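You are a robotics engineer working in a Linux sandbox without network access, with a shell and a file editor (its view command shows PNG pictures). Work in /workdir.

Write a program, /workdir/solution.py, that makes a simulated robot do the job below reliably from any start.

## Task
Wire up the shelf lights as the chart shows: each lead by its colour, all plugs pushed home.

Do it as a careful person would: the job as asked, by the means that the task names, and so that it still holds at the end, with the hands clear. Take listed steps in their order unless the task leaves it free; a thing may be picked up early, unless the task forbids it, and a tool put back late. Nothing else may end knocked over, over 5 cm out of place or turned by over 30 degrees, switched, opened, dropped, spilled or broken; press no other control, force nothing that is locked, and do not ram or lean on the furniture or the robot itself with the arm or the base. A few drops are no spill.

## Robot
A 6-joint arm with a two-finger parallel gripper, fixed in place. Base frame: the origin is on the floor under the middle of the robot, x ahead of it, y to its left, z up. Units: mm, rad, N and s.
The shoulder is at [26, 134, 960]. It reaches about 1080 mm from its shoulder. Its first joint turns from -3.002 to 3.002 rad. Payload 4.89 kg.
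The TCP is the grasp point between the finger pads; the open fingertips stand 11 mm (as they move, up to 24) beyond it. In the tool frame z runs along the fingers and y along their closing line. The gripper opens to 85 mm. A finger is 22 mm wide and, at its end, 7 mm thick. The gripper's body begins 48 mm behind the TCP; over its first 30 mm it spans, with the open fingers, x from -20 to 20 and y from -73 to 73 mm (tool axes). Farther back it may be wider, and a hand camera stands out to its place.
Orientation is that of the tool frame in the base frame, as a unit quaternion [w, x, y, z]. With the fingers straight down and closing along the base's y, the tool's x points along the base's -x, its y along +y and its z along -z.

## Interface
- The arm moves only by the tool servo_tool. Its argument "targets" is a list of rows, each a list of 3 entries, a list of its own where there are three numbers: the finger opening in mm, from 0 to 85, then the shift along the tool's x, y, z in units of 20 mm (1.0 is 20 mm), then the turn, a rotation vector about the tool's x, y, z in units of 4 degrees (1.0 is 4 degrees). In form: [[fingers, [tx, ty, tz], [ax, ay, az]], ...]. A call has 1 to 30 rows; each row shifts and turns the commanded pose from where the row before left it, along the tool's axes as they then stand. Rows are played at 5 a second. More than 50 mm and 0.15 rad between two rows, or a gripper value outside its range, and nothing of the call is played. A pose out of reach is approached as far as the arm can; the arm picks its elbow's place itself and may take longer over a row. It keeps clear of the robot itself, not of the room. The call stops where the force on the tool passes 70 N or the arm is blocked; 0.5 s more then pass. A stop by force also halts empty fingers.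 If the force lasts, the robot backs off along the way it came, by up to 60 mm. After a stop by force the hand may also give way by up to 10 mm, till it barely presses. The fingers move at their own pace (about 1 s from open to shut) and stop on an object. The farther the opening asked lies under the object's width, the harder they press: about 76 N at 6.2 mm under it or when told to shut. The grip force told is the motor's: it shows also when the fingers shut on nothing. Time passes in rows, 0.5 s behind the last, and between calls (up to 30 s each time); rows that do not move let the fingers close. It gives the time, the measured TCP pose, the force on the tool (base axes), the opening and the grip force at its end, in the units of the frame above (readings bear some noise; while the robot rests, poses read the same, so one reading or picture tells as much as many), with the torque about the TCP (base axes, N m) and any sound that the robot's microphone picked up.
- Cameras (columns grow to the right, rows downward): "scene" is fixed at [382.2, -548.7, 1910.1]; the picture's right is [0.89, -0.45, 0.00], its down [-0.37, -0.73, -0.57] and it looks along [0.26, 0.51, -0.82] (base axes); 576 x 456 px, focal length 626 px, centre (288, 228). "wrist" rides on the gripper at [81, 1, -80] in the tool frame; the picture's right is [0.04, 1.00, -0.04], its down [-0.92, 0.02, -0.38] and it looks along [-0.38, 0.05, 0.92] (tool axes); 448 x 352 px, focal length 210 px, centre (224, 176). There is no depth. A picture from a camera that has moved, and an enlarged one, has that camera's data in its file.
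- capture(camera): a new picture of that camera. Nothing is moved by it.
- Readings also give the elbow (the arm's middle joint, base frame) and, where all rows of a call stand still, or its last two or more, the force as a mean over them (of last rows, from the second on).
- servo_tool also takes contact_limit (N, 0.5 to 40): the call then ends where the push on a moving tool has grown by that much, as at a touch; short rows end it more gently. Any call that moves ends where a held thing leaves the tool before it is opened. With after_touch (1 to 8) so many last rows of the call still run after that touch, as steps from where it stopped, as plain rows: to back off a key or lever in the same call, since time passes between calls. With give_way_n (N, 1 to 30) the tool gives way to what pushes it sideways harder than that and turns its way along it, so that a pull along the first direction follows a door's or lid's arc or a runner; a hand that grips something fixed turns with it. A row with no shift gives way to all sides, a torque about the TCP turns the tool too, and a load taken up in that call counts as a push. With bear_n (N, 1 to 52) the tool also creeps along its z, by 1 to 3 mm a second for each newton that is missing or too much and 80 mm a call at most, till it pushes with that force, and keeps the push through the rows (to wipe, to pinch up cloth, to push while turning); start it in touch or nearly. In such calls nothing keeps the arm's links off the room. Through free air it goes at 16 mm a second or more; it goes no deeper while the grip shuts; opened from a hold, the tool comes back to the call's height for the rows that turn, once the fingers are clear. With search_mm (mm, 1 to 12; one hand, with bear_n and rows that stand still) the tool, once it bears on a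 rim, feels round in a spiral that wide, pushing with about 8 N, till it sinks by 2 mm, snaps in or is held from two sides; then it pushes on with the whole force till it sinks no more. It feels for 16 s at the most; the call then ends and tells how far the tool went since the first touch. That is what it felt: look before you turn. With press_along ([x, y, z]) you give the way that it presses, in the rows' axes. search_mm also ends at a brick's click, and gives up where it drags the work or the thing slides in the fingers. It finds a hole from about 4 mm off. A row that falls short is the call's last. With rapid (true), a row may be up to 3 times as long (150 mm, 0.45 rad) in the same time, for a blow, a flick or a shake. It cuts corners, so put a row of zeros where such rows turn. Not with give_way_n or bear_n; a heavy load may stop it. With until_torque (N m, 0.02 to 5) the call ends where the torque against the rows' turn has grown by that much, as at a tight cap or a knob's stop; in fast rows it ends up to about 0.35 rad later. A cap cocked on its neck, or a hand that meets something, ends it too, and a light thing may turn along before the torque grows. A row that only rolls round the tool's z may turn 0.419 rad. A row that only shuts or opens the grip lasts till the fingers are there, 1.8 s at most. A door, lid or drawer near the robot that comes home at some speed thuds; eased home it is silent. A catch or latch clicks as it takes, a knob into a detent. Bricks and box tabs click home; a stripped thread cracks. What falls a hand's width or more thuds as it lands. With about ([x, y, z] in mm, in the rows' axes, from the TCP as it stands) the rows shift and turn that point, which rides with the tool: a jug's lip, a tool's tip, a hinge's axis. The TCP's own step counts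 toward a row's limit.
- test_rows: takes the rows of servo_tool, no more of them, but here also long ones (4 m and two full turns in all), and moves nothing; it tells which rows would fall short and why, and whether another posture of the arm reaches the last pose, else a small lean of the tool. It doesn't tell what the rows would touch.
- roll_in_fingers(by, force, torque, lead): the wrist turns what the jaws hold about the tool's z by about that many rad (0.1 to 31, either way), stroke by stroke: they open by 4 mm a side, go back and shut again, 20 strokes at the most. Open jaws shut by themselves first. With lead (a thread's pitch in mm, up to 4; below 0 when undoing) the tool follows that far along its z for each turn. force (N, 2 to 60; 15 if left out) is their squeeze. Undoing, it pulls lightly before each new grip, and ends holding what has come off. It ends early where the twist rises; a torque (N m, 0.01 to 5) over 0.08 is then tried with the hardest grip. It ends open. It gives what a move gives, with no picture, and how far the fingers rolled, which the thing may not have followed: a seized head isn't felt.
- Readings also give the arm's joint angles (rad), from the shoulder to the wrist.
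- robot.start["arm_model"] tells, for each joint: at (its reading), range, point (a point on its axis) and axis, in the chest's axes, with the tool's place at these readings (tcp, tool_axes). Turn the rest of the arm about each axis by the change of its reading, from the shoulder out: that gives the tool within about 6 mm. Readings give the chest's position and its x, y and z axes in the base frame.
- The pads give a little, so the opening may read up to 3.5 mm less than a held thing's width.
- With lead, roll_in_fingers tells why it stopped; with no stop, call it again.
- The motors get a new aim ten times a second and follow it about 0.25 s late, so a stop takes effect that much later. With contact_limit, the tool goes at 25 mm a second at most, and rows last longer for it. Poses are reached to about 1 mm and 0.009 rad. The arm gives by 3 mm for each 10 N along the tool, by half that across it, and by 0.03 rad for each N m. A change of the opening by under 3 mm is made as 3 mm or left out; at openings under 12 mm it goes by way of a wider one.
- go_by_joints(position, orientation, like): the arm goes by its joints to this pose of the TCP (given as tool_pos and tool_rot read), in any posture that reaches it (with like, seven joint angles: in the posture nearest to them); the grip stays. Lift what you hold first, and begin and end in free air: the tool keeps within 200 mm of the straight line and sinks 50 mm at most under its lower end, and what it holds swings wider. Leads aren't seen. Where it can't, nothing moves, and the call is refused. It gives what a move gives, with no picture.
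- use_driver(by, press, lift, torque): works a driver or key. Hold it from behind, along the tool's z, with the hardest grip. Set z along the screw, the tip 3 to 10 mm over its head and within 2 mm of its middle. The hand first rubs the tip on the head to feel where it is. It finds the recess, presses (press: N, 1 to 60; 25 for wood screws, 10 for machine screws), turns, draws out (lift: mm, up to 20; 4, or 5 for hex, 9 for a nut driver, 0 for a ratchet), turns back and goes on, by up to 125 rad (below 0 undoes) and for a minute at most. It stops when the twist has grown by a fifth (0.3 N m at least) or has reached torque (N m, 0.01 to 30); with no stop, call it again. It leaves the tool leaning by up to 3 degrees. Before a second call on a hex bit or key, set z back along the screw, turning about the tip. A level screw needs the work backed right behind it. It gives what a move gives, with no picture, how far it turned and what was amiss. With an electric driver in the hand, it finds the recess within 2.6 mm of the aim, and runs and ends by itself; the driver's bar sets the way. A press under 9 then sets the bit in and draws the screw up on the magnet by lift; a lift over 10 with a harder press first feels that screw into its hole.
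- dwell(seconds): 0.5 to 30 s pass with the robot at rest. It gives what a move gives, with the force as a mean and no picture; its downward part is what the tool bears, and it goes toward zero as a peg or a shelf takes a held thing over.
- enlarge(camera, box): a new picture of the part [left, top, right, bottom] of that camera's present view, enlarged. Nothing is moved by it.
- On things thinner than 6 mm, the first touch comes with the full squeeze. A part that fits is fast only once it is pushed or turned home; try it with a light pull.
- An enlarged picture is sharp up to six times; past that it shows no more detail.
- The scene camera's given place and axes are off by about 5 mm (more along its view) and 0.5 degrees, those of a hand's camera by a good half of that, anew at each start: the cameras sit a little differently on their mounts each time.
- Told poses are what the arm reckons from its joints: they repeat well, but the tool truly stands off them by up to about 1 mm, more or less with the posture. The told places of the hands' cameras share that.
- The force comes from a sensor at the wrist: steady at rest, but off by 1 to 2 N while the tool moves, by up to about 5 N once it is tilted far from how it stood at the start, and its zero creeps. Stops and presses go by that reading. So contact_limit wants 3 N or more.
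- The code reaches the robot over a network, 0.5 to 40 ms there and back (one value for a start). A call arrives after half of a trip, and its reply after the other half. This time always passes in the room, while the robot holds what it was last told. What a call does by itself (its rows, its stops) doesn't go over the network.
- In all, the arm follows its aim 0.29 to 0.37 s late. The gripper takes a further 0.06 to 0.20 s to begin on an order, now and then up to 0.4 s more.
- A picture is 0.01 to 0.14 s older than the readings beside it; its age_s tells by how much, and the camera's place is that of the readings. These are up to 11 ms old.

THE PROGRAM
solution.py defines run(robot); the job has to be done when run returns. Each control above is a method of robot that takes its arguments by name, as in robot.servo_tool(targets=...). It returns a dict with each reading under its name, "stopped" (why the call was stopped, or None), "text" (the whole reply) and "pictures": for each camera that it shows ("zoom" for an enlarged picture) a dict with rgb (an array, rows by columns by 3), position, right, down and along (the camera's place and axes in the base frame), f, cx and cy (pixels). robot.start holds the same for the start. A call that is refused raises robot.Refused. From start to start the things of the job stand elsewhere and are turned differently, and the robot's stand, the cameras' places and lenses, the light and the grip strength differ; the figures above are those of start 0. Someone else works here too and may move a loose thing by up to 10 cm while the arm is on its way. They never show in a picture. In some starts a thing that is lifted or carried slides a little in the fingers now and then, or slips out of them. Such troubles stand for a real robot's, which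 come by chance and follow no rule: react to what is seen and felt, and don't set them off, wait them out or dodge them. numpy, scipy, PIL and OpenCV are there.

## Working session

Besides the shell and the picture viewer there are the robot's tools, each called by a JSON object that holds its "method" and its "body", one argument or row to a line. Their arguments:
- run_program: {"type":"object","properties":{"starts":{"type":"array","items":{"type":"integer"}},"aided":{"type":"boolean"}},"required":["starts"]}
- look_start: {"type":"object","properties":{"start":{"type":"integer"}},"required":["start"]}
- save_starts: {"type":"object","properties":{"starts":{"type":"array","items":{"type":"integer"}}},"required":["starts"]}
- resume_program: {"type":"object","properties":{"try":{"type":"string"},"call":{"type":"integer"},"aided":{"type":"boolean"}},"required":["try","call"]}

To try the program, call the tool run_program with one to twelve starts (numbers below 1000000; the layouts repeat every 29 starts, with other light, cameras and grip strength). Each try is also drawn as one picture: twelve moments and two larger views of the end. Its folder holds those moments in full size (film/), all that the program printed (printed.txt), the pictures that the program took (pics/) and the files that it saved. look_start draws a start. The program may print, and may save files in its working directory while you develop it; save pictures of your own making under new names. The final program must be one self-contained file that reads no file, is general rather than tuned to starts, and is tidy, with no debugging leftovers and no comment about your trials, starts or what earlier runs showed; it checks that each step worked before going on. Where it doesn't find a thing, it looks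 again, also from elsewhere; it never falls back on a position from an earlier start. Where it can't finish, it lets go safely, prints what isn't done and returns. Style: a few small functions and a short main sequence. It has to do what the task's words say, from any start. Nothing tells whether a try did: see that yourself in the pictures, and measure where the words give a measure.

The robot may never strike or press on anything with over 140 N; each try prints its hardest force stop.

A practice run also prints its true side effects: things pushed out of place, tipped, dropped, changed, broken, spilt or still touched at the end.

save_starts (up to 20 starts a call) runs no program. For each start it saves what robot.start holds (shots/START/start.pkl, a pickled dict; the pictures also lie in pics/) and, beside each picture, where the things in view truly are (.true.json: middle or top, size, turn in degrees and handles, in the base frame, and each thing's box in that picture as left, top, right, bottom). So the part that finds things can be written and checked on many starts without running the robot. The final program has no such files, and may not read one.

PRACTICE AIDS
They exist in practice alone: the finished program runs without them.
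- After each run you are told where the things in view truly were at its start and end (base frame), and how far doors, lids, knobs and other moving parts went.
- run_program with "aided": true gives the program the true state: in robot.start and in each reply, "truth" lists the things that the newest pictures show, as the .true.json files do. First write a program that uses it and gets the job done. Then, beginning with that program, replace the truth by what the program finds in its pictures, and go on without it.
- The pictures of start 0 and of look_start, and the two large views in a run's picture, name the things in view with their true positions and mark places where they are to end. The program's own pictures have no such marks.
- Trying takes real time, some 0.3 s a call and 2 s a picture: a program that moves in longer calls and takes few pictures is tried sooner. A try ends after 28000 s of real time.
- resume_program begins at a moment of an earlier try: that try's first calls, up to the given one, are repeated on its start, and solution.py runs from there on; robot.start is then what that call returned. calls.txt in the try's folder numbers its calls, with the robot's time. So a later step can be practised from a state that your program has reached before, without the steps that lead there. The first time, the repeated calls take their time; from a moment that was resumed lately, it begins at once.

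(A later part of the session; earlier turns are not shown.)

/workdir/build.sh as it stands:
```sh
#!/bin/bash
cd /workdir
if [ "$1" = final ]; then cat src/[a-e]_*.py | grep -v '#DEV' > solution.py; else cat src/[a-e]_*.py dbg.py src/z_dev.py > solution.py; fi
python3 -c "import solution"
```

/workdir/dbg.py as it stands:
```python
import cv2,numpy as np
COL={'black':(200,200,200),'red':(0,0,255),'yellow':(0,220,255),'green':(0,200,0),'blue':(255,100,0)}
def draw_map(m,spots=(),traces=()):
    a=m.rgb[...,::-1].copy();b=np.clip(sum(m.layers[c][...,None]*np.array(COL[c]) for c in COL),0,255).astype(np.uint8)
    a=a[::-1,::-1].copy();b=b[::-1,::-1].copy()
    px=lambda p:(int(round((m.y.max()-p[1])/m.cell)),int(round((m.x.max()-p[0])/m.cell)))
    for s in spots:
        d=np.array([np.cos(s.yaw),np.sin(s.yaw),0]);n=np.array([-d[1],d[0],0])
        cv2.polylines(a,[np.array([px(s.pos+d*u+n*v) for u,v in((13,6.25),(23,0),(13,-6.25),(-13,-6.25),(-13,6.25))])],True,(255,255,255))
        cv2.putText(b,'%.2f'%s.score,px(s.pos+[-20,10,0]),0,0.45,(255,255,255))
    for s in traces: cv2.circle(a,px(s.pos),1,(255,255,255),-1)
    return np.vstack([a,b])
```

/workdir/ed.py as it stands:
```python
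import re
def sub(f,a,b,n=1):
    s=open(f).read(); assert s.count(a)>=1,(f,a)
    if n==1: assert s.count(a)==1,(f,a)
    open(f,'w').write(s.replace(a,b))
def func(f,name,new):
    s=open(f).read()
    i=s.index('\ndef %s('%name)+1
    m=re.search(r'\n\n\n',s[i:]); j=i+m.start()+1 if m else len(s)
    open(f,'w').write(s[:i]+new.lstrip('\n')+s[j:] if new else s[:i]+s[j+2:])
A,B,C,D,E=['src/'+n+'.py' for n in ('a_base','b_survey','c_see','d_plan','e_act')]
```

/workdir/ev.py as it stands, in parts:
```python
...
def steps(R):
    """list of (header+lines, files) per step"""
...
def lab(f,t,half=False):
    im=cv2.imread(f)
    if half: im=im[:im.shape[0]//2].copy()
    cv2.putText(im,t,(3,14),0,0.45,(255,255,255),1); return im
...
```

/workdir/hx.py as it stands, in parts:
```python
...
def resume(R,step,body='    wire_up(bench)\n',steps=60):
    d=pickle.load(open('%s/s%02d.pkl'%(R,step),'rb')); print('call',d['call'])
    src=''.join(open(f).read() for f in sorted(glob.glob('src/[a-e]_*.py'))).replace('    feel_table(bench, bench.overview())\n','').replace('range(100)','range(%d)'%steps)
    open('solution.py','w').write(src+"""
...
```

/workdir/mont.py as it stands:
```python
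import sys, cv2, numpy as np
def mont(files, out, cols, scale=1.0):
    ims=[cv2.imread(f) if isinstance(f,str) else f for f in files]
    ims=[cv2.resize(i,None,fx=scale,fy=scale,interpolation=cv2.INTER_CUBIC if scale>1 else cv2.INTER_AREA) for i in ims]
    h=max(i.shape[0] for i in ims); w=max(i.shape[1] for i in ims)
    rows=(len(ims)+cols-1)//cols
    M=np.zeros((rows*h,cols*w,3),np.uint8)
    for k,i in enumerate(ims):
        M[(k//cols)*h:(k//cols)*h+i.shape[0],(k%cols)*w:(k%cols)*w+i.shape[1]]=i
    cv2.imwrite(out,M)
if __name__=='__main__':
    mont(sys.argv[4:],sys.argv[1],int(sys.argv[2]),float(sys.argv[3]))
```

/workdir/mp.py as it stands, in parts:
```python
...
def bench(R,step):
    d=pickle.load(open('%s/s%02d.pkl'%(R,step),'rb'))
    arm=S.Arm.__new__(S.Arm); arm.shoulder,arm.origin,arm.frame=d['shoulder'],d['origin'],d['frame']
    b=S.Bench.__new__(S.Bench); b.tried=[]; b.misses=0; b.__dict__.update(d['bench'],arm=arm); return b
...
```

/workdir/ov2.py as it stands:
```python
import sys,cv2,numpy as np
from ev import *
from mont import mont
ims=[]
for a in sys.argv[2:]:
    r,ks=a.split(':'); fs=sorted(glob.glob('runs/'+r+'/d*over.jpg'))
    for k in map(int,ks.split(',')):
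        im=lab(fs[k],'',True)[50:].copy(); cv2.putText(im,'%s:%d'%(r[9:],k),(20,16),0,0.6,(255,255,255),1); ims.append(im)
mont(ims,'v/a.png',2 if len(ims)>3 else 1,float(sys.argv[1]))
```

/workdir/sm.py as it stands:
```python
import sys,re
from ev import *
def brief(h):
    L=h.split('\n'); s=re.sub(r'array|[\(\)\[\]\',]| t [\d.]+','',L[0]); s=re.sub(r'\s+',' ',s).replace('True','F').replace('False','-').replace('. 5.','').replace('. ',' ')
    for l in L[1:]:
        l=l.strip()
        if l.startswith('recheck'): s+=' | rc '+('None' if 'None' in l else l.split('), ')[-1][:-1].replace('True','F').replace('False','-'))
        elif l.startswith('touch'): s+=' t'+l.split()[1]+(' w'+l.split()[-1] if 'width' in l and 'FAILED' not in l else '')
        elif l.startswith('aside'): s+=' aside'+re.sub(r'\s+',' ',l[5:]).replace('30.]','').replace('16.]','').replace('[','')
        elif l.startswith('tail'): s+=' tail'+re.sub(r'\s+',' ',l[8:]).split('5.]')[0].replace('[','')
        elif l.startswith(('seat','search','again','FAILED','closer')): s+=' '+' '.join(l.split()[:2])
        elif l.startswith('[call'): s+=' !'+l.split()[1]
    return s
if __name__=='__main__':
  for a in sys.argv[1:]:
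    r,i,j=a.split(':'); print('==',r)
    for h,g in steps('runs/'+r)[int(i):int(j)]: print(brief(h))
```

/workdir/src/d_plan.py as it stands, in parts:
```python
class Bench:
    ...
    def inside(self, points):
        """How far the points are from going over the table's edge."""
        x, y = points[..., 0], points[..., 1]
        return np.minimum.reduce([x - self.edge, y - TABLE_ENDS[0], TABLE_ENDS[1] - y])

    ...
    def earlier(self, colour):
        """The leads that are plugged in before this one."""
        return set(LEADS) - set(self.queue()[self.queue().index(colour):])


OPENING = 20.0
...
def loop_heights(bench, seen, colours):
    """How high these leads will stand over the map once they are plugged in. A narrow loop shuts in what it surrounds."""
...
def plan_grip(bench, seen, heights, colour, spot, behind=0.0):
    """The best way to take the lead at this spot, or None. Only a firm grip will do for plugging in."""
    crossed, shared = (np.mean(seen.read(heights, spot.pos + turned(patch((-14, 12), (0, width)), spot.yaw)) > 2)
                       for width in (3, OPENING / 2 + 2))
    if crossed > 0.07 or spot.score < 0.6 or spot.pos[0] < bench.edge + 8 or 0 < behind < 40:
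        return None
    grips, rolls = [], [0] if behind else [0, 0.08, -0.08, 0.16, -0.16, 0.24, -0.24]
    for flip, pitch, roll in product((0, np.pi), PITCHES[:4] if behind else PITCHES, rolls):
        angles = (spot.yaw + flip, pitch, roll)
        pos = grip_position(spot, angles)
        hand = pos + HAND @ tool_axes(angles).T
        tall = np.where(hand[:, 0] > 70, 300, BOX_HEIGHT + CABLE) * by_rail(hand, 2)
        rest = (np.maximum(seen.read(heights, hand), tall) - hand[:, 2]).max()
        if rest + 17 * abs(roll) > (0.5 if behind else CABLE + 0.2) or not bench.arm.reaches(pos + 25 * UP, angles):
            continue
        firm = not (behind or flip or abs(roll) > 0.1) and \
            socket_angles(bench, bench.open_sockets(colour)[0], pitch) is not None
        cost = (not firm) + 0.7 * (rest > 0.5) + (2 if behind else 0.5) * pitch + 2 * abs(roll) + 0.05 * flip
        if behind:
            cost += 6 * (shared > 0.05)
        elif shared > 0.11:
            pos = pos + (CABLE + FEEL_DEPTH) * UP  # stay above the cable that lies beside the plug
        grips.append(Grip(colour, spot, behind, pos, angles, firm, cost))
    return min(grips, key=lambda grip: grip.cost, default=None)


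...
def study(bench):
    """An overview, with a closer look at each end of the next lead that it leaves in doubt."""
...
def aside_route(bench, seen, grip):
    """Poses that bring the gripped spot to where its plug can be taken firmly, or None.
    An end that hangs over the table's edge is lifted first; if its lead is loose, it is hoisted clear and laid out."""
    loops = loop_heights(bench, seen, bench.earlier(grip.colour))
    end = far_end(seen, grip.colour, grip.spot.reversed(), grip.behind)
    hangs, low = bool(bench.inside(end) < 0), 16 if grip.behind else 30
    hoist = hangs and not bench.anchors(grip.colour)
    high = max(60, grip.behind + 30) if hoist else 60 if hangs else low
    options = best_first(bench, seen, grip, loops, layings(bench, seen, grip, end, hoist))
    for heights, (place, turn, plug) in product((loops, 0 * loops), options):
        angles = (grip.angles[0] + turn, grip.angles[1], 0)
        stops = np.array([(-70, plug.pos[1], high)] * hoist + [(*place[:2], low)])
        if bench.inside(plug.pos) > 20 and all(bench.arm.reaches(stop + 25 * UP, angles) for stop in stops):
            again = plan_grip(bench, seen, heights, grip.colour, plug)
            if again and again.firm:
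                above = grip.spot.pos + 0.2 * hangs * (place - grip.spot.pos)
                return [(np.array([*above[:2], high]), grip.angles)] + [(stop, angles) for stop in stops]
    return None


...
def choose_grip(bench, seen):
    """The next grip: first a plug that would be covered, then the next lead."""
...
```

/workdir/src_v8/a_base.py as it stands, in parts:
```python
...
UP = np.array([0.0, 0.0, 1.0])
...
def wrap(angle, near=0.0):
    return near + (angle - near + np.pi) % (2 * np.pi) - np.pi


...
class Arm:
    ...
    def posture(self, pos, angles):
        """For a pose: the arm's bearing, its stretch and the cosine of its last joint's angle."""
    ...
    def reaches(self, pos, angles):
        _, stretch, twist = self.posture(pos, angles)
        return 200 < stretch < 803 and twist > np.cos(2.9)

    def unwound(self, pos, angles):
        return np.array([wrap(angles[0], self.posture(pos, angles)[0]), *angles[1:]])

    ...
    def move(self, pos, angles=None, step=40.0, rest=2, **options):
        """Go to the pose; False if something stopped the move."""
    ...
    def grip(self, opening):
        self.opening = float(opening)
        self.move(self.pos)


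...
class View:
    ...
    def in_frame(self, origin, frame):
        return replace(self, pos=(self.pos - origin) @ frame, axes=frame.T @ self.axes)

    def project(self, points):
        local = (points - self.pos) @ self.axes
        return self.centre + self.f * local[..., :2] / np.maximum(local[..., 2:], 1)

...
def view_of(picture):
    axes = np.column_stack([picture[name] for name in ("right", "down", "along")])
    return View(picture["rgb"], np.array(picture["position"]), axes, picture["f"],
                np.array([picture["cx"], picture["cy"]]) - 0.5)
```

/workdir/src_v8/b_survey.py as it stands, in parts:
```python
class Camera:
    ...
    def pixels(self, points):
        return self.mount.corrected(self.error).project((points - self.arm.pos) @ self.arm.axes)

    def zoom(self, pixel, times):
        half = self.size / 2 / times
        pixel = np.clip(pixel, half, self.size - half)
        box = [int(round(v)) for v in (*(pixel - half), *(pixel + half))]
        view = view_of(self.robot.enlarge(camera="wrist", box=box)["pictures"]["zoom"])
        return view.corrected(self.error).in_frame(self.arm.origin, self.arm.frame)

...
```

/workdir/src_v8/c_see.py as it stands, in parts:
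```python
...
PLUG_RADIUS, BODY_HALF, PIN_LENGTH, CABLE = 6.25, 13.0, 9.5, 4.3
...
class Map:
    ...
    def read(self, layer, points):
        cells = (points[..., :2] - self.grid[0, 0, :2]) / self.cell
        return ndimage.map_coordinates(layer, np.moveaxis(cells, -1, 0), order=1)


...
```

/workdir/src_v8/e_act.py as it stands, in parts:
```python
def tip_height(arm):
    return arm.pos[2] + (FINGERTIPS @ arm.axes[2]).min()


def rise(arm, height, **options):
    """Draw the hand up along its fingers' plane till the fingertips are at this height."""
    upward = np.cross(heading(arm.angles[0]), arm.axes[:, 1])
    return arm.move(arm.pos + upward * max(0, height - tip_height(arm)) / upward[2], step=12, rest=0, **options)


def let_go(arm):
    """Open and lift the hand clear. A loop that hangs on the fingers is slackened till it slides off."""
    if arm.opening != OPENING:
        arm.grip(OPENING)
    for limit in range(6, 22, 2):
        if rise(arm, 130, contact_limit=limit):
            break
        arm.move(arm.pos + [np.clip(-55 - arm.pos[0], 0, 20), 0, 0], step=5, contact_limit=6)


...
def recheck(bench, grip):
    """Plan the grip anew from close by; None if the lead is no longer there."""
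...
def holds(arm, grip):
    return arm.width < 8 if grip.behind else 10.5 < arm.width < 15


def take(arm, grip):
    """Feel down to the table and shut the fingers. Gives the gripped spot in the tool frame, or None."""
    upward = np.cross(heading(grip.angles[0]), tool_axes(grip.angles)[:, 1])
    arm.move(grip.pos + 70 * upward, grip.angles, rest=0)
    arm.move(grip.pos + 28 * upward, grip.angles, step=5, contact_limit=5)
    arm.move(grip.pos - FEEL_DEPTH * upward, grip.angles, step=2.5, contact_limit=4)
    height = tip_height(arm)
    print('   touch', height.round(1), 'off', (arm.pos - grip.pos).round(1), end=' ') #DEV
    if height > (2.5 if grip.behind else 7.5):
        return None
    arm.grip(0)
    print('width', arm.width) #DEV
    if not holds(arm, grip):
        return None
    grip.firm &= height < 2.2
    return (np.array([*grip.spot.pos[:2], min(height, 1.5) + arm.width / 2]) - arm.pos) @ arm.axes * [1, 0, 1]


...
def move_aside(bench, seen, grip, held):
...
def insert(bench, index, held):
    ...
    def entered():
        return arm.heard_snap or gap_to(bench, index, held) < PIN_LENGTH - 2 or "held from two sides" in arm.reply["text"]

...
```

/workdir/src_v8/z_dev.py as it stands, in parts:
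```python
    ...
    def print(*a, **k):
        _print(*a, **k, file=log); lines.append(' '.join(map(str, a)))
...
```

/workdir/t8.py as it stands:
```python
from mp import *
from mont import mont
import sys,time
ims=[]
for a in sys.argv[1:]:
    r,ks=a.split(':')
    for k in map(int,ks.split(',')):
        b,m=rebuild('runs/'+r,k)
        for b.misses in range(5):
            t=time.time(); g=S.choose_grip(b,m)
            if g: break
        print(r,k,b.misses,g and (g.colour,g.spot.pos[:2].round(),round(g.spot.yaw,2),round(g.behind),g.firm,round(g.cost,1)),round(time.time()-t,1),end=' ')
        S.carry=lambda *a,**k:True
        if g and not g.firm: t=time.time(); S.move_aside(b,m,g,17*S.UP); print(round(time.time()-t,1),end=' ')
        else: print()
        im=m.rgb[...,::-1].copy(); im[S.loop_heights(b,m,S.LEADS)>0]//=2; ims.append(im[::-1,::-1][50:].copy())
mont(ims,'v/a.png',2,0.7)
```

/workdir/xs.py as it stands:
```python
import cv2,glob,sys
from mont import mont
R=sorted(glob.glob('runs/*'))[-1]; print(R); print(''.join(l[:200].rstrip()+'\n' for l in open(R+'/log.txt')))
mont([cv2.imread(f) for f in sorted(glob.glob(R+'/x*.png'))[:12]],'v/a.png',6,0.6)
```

View /workdir/v/a.png

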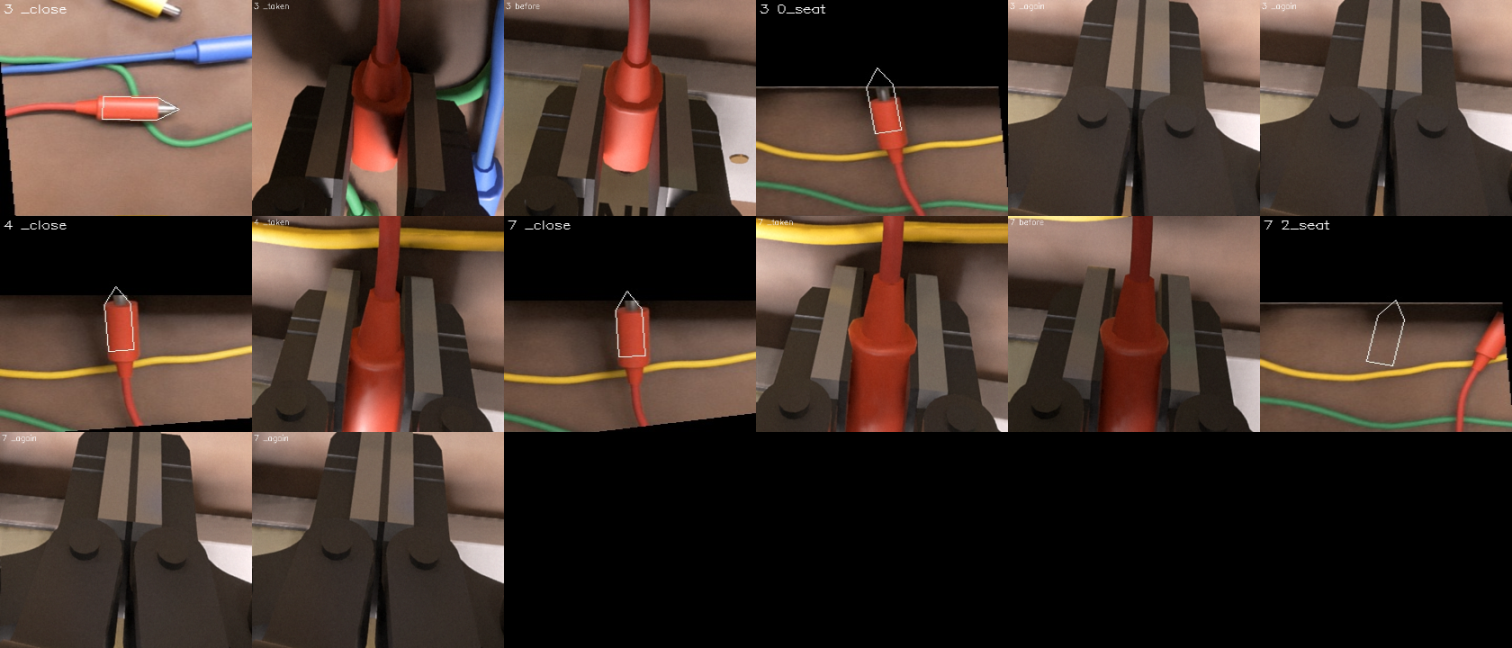

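```bash
cd /workdir && python3 - <<'E'
import glob,re,numpy as np
G=[]
for f in sorted(glob.glob('runs/03[2-5]*/log.txt')+glob.glob('runs/04[26]*/log.txt')):
    for ep in open(f).read().split('push snap')[1:]:
        ep=ep.split('seat')[0].split('FAILED')[0]; g=float(ep.split()[1])
        if g>4.2: G.append((g,'S'*('search' in ep)+'+-'['True' not in ep]))
print(' '.join('%s%s'%g for g in sorted(G)))
from ev import *
from mont import mont
R='runs/046_start8714'
ps=sorted(glob.glob(R+'/pics/*zoom.png'),key=lambda f:int(f.split('/')[-1].split('_')[0]))
calls=[int(l.split()[0]) for l in open(R+'/calls.txt') if 'enlarge' in l]
st=steps(R)
ims=[cv2.resize(lab(st[k][1][0],'',True)[40:,330:830],(500,250)) for k in (19,20,21,23,24,26)]
ims+=[cv2.resize(cv2.imread(p),(320,250)) for p,c in zip(ps,calls) if c in (789,793,795)]
mont(ims,'v/a.png',3,0.9)
print('\n'.join(l[:50]+l[130:] for l in st[24][0].split('\n')[3:]))
E
```

```text
4.3+ 4.3+ 4.3+ 4.3+ 4.3+ 4.3+ 4.3+ 4.3+ 4.4+ 4.4+ 4.4+ 4.5+ 4.5+ 4.5+ 4.6+ 4.6+ 4.6+ 4.7+ 4.7+ 4.8+ 4.8+ 4.8+ 4.8+ 4.8+ 4.8+ 4.9+ 4.9+ 5.0+ 5.1- 5.3+ 5.3+ 5.3+ 5.4+ 5.5+ 5.5+ 5.6+ 5.8+ 6.0+ 6.2+ 6.2- 6.7+ 7.1- 7.2- 7.5S- 7.7S+ 11.8S+ 13.1S+ 44.8S- 45.0S- 45.6S- 45.8S- 46.1S- 46.4S- 46.6S- 46.8S- 47.2S-
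   aside [-73. 360.  16.] 3.67 hangs 
   [call 775 t 1477 stopped in row 30: the force o [] F [2.5, -3.3, 0.6] w 0.3]
   FAILED aside
   [call 778 t 1484 stopped in row 6: the force on [] F [2.6, -3.1, 0.0] w 20.9]
   [call 788 t 1501 stopped in row 7: the force on [] F [10.7, 8.9, -46.4] w 19.7]
   [call 790 t 1503 stopped in row 3: the force on [] F [12.5, 5.9, -46.3] w 19.7]
   [call 792 t 1505 stopped in row 4: the force on [] F [14.3, -13.5, -44.2] w 20.9]
   [call 794 t 1507 stopped in row 3: the force on [] F [15.4, -22.2, -41.8] w 20.9]
```

View /workdir/v/a.png

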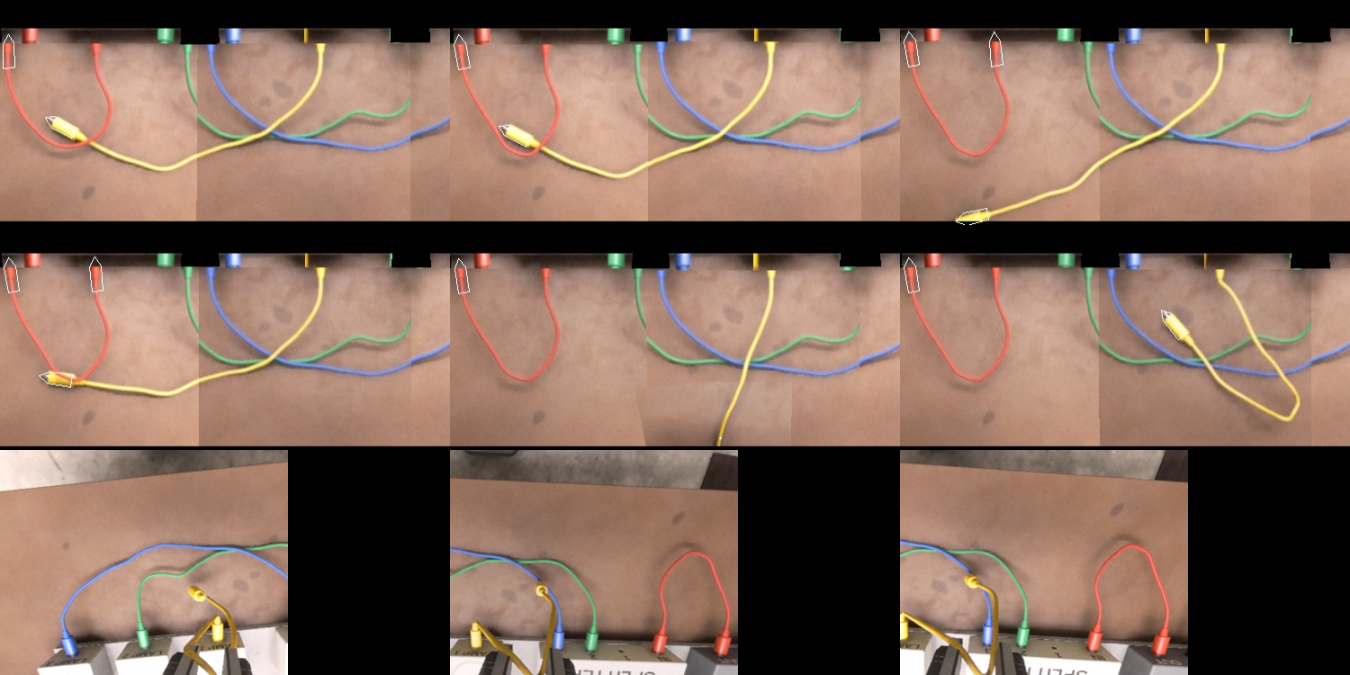

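```bash
cd /workdir && cat > x1.py <<'E'
import hx,sys
HEAD='''    k=[0]
    def shot():
        k[0]+=1; v=view_of(robot.capture(camera='scene')['pictures']['scene']).in_frame(arm.origin,arm.frame)
        p=np.clip(v.project(arm.pos),[60,48],[516,408]); z=robot.enlarge(camera='scene',box=[int(p[0]-60),int(p[1]-48),int(p[0]+60),int(p[1]+48)])['pictures']['zoom']['rgb']
        w=camera.zoom(camera.pixels(arm.pos),2).rgb
        cv2.imwrite('x%02d.png'%k[0],np.vstack([cv2.resize(z,(448,352)),cv2.resize(w,(448,352))])[...,::-1]); print(k,arm.pos,arm.angles,arm.force,arm.width)
'''
hx.resume('runs/'+sys.argv[1],int(sys.argv[2]),HEAD+sys.stdin.read()+'    return\n')
E
python3 x1.py 046_start8714 24 <<'E'
    arm.opening=0.0; shot()
    arm.grip(OPENING); shot()
    rise(arm,130,contact_limit=6); shot()
    arm.move(arm.pos + [np.clip(-55 - arm.pos[0], 0, 20), 0, 0], step=5, contact_limit=6)
    rise(arm,130,contact_limit=8); shot()
    rise(arm,300,contact_limit=8); shot()
    arm.grip(60); shot()
E
```

```text
call 752
```

{"method": "resume_program", "body": {
  "try": "046_start8714",
  "call": 776
}}

```text
start 8714: the program ran to its end; ended at 1493 s after 24 calls; force stops 0; side effects: none; picture: runs/047_start8714/film.png
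truly, at the start (base frame, mm): black lead middle [585.0, 24.0, 753.0]; black plug middle [510.0, 141.0, 756.0], turned -150.0 degrees; black plug middle [636.0, -106.0, 756.0], turned 26.0 degrees; red lead middle [641.0, 92.0, 753.0]; red plug middle [631.0, 232.0, 756.0], turned 172.0 degrees; red plug middle [670.0, -45.0, 756.0], turned 4.0 degrees; yellow lead middle [594.0, 490.0, 752.0]; yellow plug middle [556.0, 667.0, 756.0], turned -168.0 degrees; yellow plug middle [613.0, 314.0, 756.0], turned -14.0 degrees; green lead middle [562.0, 387.0, 752.0]; green plug middle [547.0, 584.0, 756.0], turned -163.0 degrees; green plug middle [574.0, 199.0, 756.0], turned 16.0 degrees; blue lead middle [530.0, 482.0, 753.0]; blue plug middle [476.0, 697.0, 756.0], turned 19.0 degrees; blue plug middle [590.0, 268.0, 756.0], turned -106.0 degrees
truly, at the end (base frame, mm): black lead middle [520.0, 617.0, 777.0]; black plug middle [588.0, 675.0, 785.0], turned -14.0 degrees; red lead middle [543.0, 475.0, 780.0]; red plug middle [623.0, 456.0, 785.0], turned -95.0 degrees; yellow lead middle [514.0, 257.0, 764.0]; yellow plug middle [445.0, 263.0, 651.0], turned 148.0 degrees; yellow plug middle [662.0, 212.0, 786.0], turned -88.0 degrees; green lead middle [582.0, 227.0, 766.0]; green plug middle [638.0, 365.0, 785.0], turned -81.0 degrees; green plug middle [678.0, 112.0, 785.0], turned 110.0 degrees; blue lead middle [587.0, 156.0, 766.0]; blue plug middle [645.0, 320.0, 785.0], turned -53.0 degrees; blue plug middle [694.0, 14.0, 785.0], turned 150.0 degrees; wiring chart middle [900.0, 410.0, 880.0], turned -92.0 degrees
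[6] [-85.3 318.4 120.8] [-0.3  0.  -0. ] [-0.3  0.4  1. ] 60.3 failed steps 0 aside 0
```

```bash
cd /workdir && python3 xs.py
```

```text
runs/047_start8714
[1] [-108.1  322.4   32.3] [-0.3  0.  -0. ] [ 0.8 -2.8  2.1] 0.3
[2] [-108.5  323.2   31.4] [-0.3  0.  -0. ] [ 0.1 -0.5  1.6] 20.9
   [call 8 t 1484 stopped in row 6: the force on the tool changed by as much as was asked; the commanded pose now lies on the ro [] F [2.9, -3.1, -0.2] w 20.9]
[3] [-107.1  321.5   87. ] [-0.3  0.  -0. ] [ 2.4 -3.5 -0.2] 20.9
[4] [-86.8 320.9 114.4] [-0.3  0.  -0. ] [ 2.1 -3.9 -1.5] 20.3
[5] [-86.  319.8 122.1] [-0.3  0.  -0. ] [ 3.4 -5.9 -3.5] 20.9
[6] [-85.3 318.4 120.8] [-0.3  0.  -0. ] [-0.3  0.4  1. ] 60.3
```

View /workdir/v/a.png

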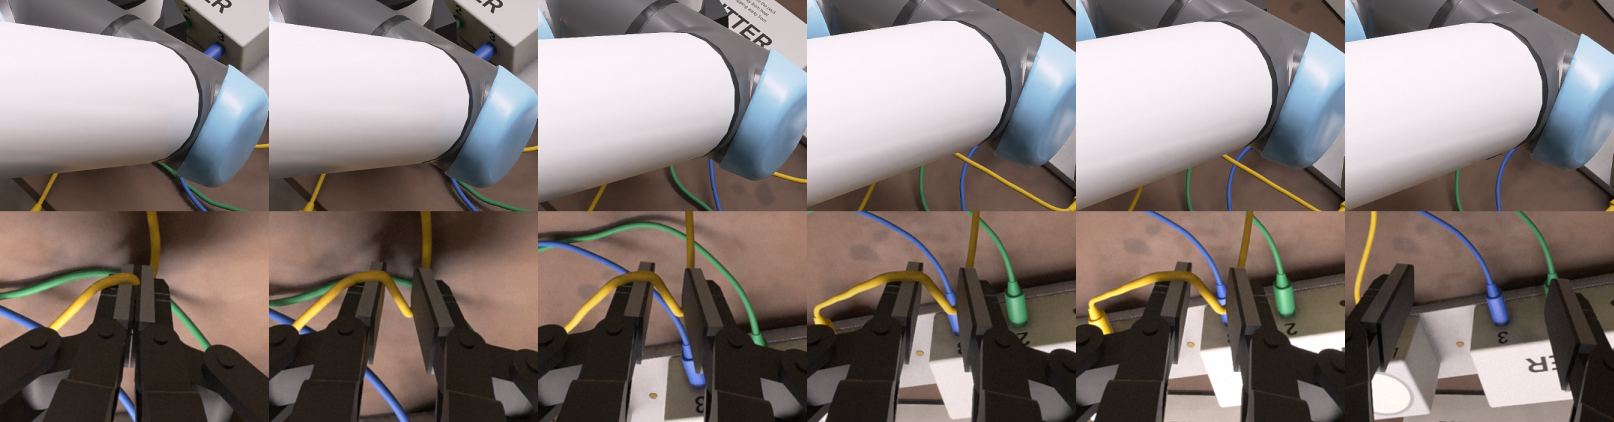

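```bash
cd /workdir && python3 x1.py 046_start8714 24 <<'E'
    for w in (2.5,):
        arm.grip(w); print('empty',w,arm.width,arm.reply['gripper_force']); arm.grip(OPENING)
    seen=study(bench); grip=recheck(bench,choose_grip(bench,seen))
    g0=arm.grip
    def g(w):
        if w==0:
            for w in (3.2,2.0,2.5):
                g0(OPENING); g0(w); print('grip',w,arm.width,arm.reply['gripper_force'])
        else: g0(w)
    arm.grip=g
    held=take(arm,grip); shot()
    move_aside(bench,seen,grip,held); shot(); print(arm.reply['gripper_force'])
    arm.move(arm.pos - (tip_height(arm) - 2) * UP, step=5, contact_limit=4); shot()
    arm.grip(OPENING); shot()
    rise(arm,130,contact_limit=6); shot()
E
```

```text
call 752
```

{"method": "resume_program", "body": {
  "try": "046_start8714",
  "call": 752
}}

```text
start 8714: the program ran to its end; ended at 1495 s after 47 calls; force stops 0; side effects: lt yellow lead is still touched; picture: runs/048_start8714/film.png
truly, at the start (base frame, mm): black lead middle [585.0, 24.0, 753.0]; black plug middle [510.0, 141.0, 756.0], turned -150.0 degrees; black plug middle [636.0, -106.0, 756.0], turned 26.0 degrees; red lead middle [641.0, 92.0, 753.0]; red plug middle [631.0, 232.0, 756.0], turned 172.0 degrees; red plug middle [670.0, -45.0, 756.0], turned 4.0 degrees; yellow lead middle [594.0, 490.0, 752.0]; yellow plug middle [556.0, 667.0, 756.0], turned -168.0 degrees; yellow plug middle [613.0, 314.0, 756.0], turned -14.0 degrees; green lead middle [562.0, 387.0, 752.0]; green plug middle [547.0, 584.0, 756.0], turned -163.0 degrees; green plug middle [574.0, 199.0, 756.0], turned 16.0 degrees; blue lead middle [530.0, 482.0, 753.0]; blue plug middle [476.0, 697.0, 756.0], turned 19.0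 degrees; blue plug middle [590.0, 268.0, 756.0], turned -106.0 degrees
truly, at the end (base frame, mm): black lead middle [520.0, 617.0, 777.0]; black plug middle [588.0, 675.0, 785.0], turned -14.0 degrees; red lead middle [543.0, 475.0, 780.0]; red plug middle [623.0, 456.0, 785.0], turned -95.0 degrees; yellow lead middle [547.0, 288.0, 800.0]; yellow plug middle [433.0, 302.0, 744.0], turned 106.0 degrees; yellow plug middle [662.0, 212.0, 785.0], turned -85.0 degrees; green lead middle [582.0, 227.0, 766.0]; green plug middle [678.0, 112.0, 785.0], turned 110.0 degrees; blue lead middle [587.0, 156.0, 766.0]; blue plug middle [645.0, 320.0, 785.0], turned -53.0 degrees; blue plug middle [694.0, 14.0, 785.0], turned 150.0 degrees; wiring chart middle [900.0, 410.0, 880.0], turned -92.0 degrees
[5] [-111.1  320.3   88.3] [-0.2  0.  -0. ] [ 2.2 -3.  -0.3] 20.3 failed steps 1 aside 2
```

```bash
cd /workdir && python3 xs.py
```

```text
runs/048_start8714
empty 2.5 2.3 0.0
   closer [-202.  257.    5.] 1.0 152
   touch 0.1 off [0.5 0.4 0.1] grip 3.2 3.5 3.2
grip 2.0 2.9 15.5
grip 2.5 3.2 9.3
width 3.2
[1] [-190.6  253.5   24.1] [ 2.9 -0.   0. ] [-0.3 -0.2  1.6] 3.2
   aside [-73. 360.  16.] 3.63 hangs
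   [call 32 t 1488 stopped in row 30: the force on the tool changed by as much as was asked; the commanded pose now lies on the r [] F [2.7, -2.5, 0.6] w 3.2]
   FAILED aside
[2] [-112.   321.    57.3] [-0.2  0.  -0. ] [ 2.3 -2.9  0.6] 3.2
9.8
[3] [-111.2  320.9   31.2] [-0.2  0.  -0. ] [ 0.5 -2.2  3.5] 3.2
[4] [-111.3  320.8   31.3] [-0.2  0.  -0. ] [-0.9 -0.1  1.9] 20.3
   [call 44 t 1495 stopped in row 6: the force on the tool changed by as much as was asked; the commanded pose now lies on the ro [] F [2.6, -2.6, -0.3] w 20.3]
[5] [-111.1  320.3   88.3] [-0.2  0.  -0. ] [ 2.2 -3.  -0.3] 20.3
```

View /workdir/v/a.png

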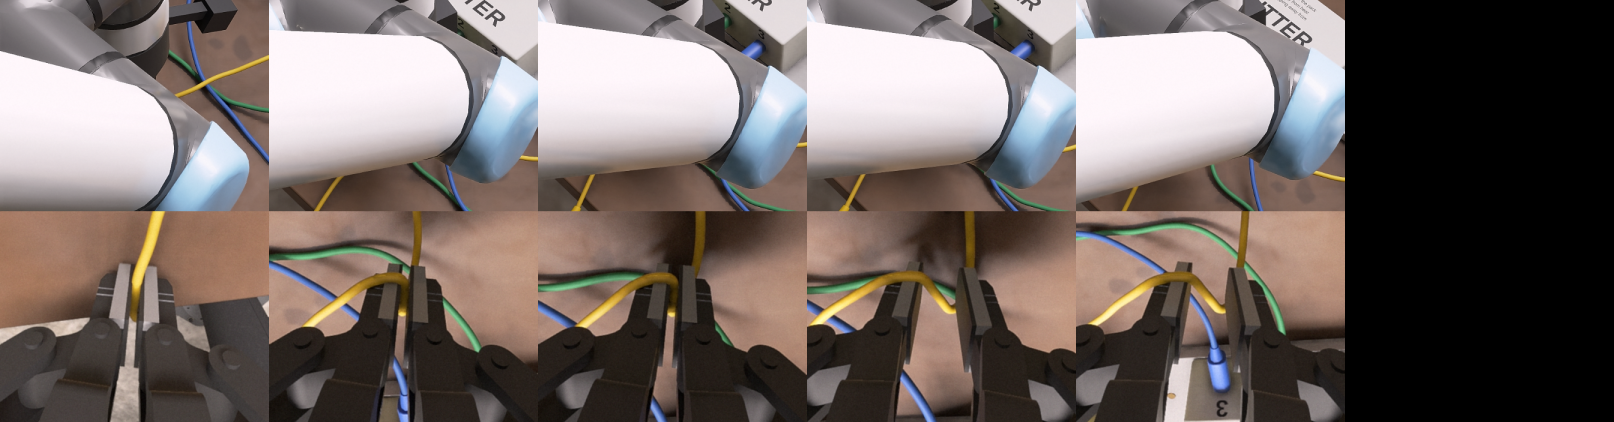

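```bash
cd /workdir && python3 - <<'E'
from ed import *
sub(D,"+ 2 * abs(roll) + 0.05 * flip","+ 2 * abs(roll)")
sub(D,"            cost += 6 * (shared > 0.05)","            cost += 6 * (shared > 0.05) + 0.3 * max(0, -bench.arm.posture(pos, angles)[2])")
sub(D,"        if bench.inside(plug.pos) > 20 and all(bench.arm.reaches(stop + 25 * UP, angles) for stop in stops):",
"        winds = abs(arm.unwound(place, angles)[0] - arm.unwound(grip.pos, grip.angles)[0]) > np.pi\n        if not winds and bench.inside(plug.pos) > 20 and all(arm.reaches(stop + 25 * UP, angles) for stop in stops):")
sub(D,"    loops = loop_heights(bench, seen, bench.earlier(grip.colour))\n","    arm, loops = bench.arm, loop_heights(bench, seen, bench.earlier(grip.colour))\n")
sub(E,"return arm.width < 8 if grip.behind else 10.5 < arm.width < 15",'return arm.reply["gripper_force"] > 4 and (arm.width < 8 if grip.behind else 10.5 < arm.width < 15)')
sub(E,"    arm.grip(0)\n    print('width', arm.width)","    arm.grip(1.5 if grip.behind else 0)\n    print('force', arm.reply['gripper_force'], 'width', arm.width)")
sub(E,"        if rise(arm, 130, contact_limit=limit):","        if rise(arm, 130 if limit == 6 else 280, contact_limit=limit):")
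sub(E,"< PIN_LENGTH - 2 or","< PIN_LENGTH - 3.5 or")
E
./build.sh; python3 t8.py 046_start8714:24 042_start5800:3 045_start2910:1 2>&1 | tail -4; python3 - <<'E'
# how often did asides wind?
from mp import *
from ev import steps
import re
for R in sorted(glob.glob('runs/03[235]_*')+glob.glob('runs/04[26]*')):
    for k,(h,_) in enumerate(steps(R)):
        m=re.search(r"recheck \(array\(\[(.*?)\]\), array\(\[(.*?)\]",h); a=re.search(r"aside \[(.*?)\] ([-\d.]+)",h); y=re.search(r"\]\), ([-\d.]+), (\d+)",h)
        if m and a:
            b=bench(R,k); p=np.array(eval(m[1])); an=np.array(eval(m[2])); q=np.array([float(v) for v in a[1].split()]); t=S.wrap(float(a[2])-float(y[1]))
            d=b.arm.unwound(q,an+[t,0,0])[0]-b.arm.unwound(p,an)[0]
            if abs(d)>3: print(R[5:],k,y[2],round(d,1),end='; ')
E
for s in 2910 8709 8718 5800; do python3 sm.py 046_start$s:0:60 | grep -E "FAILED|!|==|None" | cut -c1-140; done
```

```text
046_start8714 24 0 ('yellow', array([-196.,  255.]), 2.87, 158, False, 1.0) 0.2    aside [-73. 360.  16.] 3.59 hangs 
0.1 042_start5800 3 0 ('black', array([-201.,  522.]), 4.32, 42, False, 1.1) 1.2    aside [-96. 540.  16.] 3.38 hangs 
0.1 045_start2910 1 0 ('blue', array([-200.,  -13.]), 3.32, 242, False, 1.0) 0.7    aside [-75. -90.  16.] 2.8 hangs 
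0.1 032_start15 14 136 -5.3; 035_start2910 23 136 -5.2; 035_start2920 3 66 5.3; 042_start5800 3 42 5.1; 042_start5804 4 42 5.3; 046_start5800 3 42 5.2; 046_start8714 24 159 -5.5; 046_start8718 2 72 5.5; == 046_start2910
6 None
8 None
10 None
11 red -77 524 4.47 186 - 3.4 | rc 1.0, - t0.0 w0.0 aside -65. 560.  4.61 !343 FAILED aside !346 !347
13 None
14 red -73 486 4.17 156 - 3.3 | rc None FAILED take
15 None
== 046_start8709
0 green -46 387 4.75 210 - -0.5 | rc 0.95, - t1.8 w1.3 aside -155. 510.  5.08 !103 FAILED aside closer [-24.
12 None
13 green -39 435 1.32 0 F 0.3 | rc 0.99, F t-0.3 w12.4 !457 FAILED carry
== 046_start8718
2 black -189 588 4.22 72 - 1.1 | rc 0.91, - t-0.1 w0.8 aside -104. 560.  3.45 hangs !154 FAILED aside !157
3 black -81 625 0.74 0 F 0.1 | rc 0.81, F t-0.1 w12.5 !181 FAILED carry
9 red -67 312 5.01 0 F 0.0 | rc 0.98, F t0.1 w12.5 !366 seat 3
== 046_start5800
1 black -149 185 1.49 0 F 0.0 | rc 0.84, F t0.1 w12.4 tail -153. 493.  !124 seat 0
```

```bash
cd /workdir && python3 sm.py 046_start2910:1:20 046_start8709:0:3 046_start8709:9:16| grep -v None$ | cut -c1-130; python3 ov2.py 0.7 046_start2910:3,4,5,9,11,16 046_start8709:0,12
```

```text
== 046_start2910
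1 black -109 518 4.74 78 - 1.4 | rc 1.0, - t-0.1 w2.5 aside -115. 630.  4.74
2 black -133 532 4.9 0 F 0.7 | rc 0.93, F t6.9 w13.1 aside -65. 460.  4.93
3 black -73 506 5.2 0 F 0.0 | rc 0.91, F t-0.1 w13.7 seat 1
4 red -74 147 0.86 0 F 0.7 | rc 0.99, F t3.3 w12.3 aside -75. 100.  0.87
5 red -76 100 0.8 0 F 0.0 | rc 0.99, F t0.3 w12.3 tail -62. 312.  seat 2
7 red -94 480 4.06 168 - 3.3 | rc 1.0, - t0.0 w0.0 aside -85. 520.  3.95
9 red -89 505 3.96 162 - 3.3 | rc 1.0, - t-0.1 w0.0
11 red -77 524 4.47 186 - 3.4 | rc 1.0, - t0.0 w0.0 aside -65. 560.  4.61 !343 FAILED aside !346 !347
12 red -83 390 4.9 0 F 0.7 | rc 1.0, F t3.8 w12.7 aside -65. 300.  4.9
14 red -73 486 4.17 156 - 3.3 | rc None FAILED take
16 red -89 460 4.27 126 - 3.4 | rc 1.0, - t0.1 w0.8 aside -65. 500.  4.12
17 red -84 428 4.84 72 - 1.8 | rc 0.99, - t0.1 w2.1 aside -75. 470.  4.59
18 red -72 399 4.86 42 - 1.2 | rc 0.99, - t0.0 w0.4 aside -75. 480.  4.81
19 red -79 371 4.72 0 F 1.9 | rc 0.99, F t4.3 w12.3 aside -65. 290.  4.72
== 046_start8709
0 green -46 387 4.75 210 - -0.5 | rc 0.95, - t1.8 w1.3 aside -155. 510.  5.08 !103 FAILED aside closer [-24.
1 black -46 258 1.63 0 F 1.0 | rc 0.85, F t4.8 w12.4 aside -75. 280.  1.56 closer [-28.
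2 black -76 282 1.6 0 F 0.1 | rc 0.84, F t-0.1 w12.4 tail -161. 502.  seat 0
== 046_start8709
9 blue -125 375 1.41 0 F 0.0 | rc 0.99, F t0.0 w12.4 seat 6
10 green -32 148 4.73 0 - 1.5 | rc 1.0, - t-0.3 w12.8 aside -75. 150.  4.72
11 green -75 148 4.71 0 F 0.0 | rc 1.0, F t0.1 w12.4 tail -153. 411.  seat 8
13 green -39 435 1.32 0 F 0.3 | rc 0.99, F t-0.3 w12.4 !457 FAILED carry
14 green -101 207 1.65 234 - 2.6 | rc 1.0, - t-0.1 w2.0 aside -115. 170.  1.66
15 green -43 396 1.18 0 F 0.2 | rc 0.99, F t-0.0 w12.4 seat 5
```

View /workdir/v/a.png

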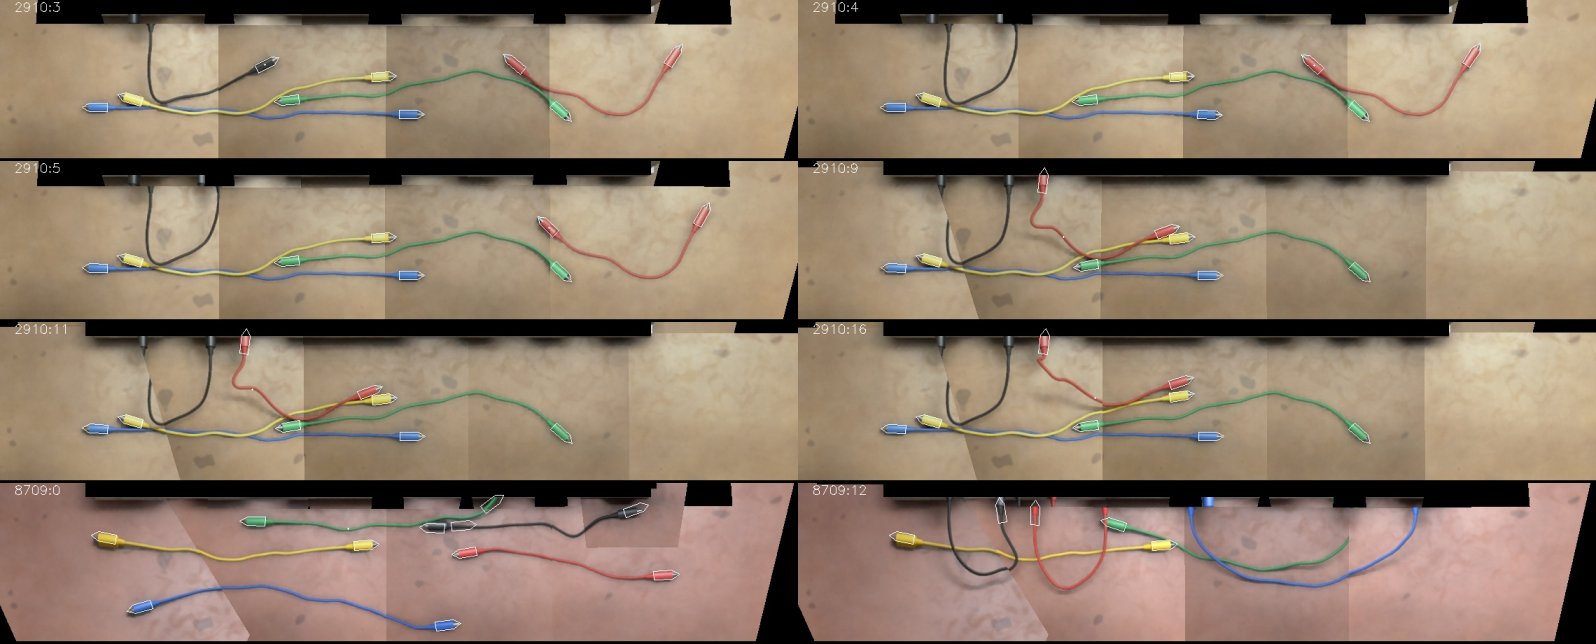

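```bash
cd /workdir && ./build.sh && rm -rf src_v9 && cp -r src src_v9; df -h . | tail -1
```

```text
/dev/vda        252G  9.2G   72G  12% /
```

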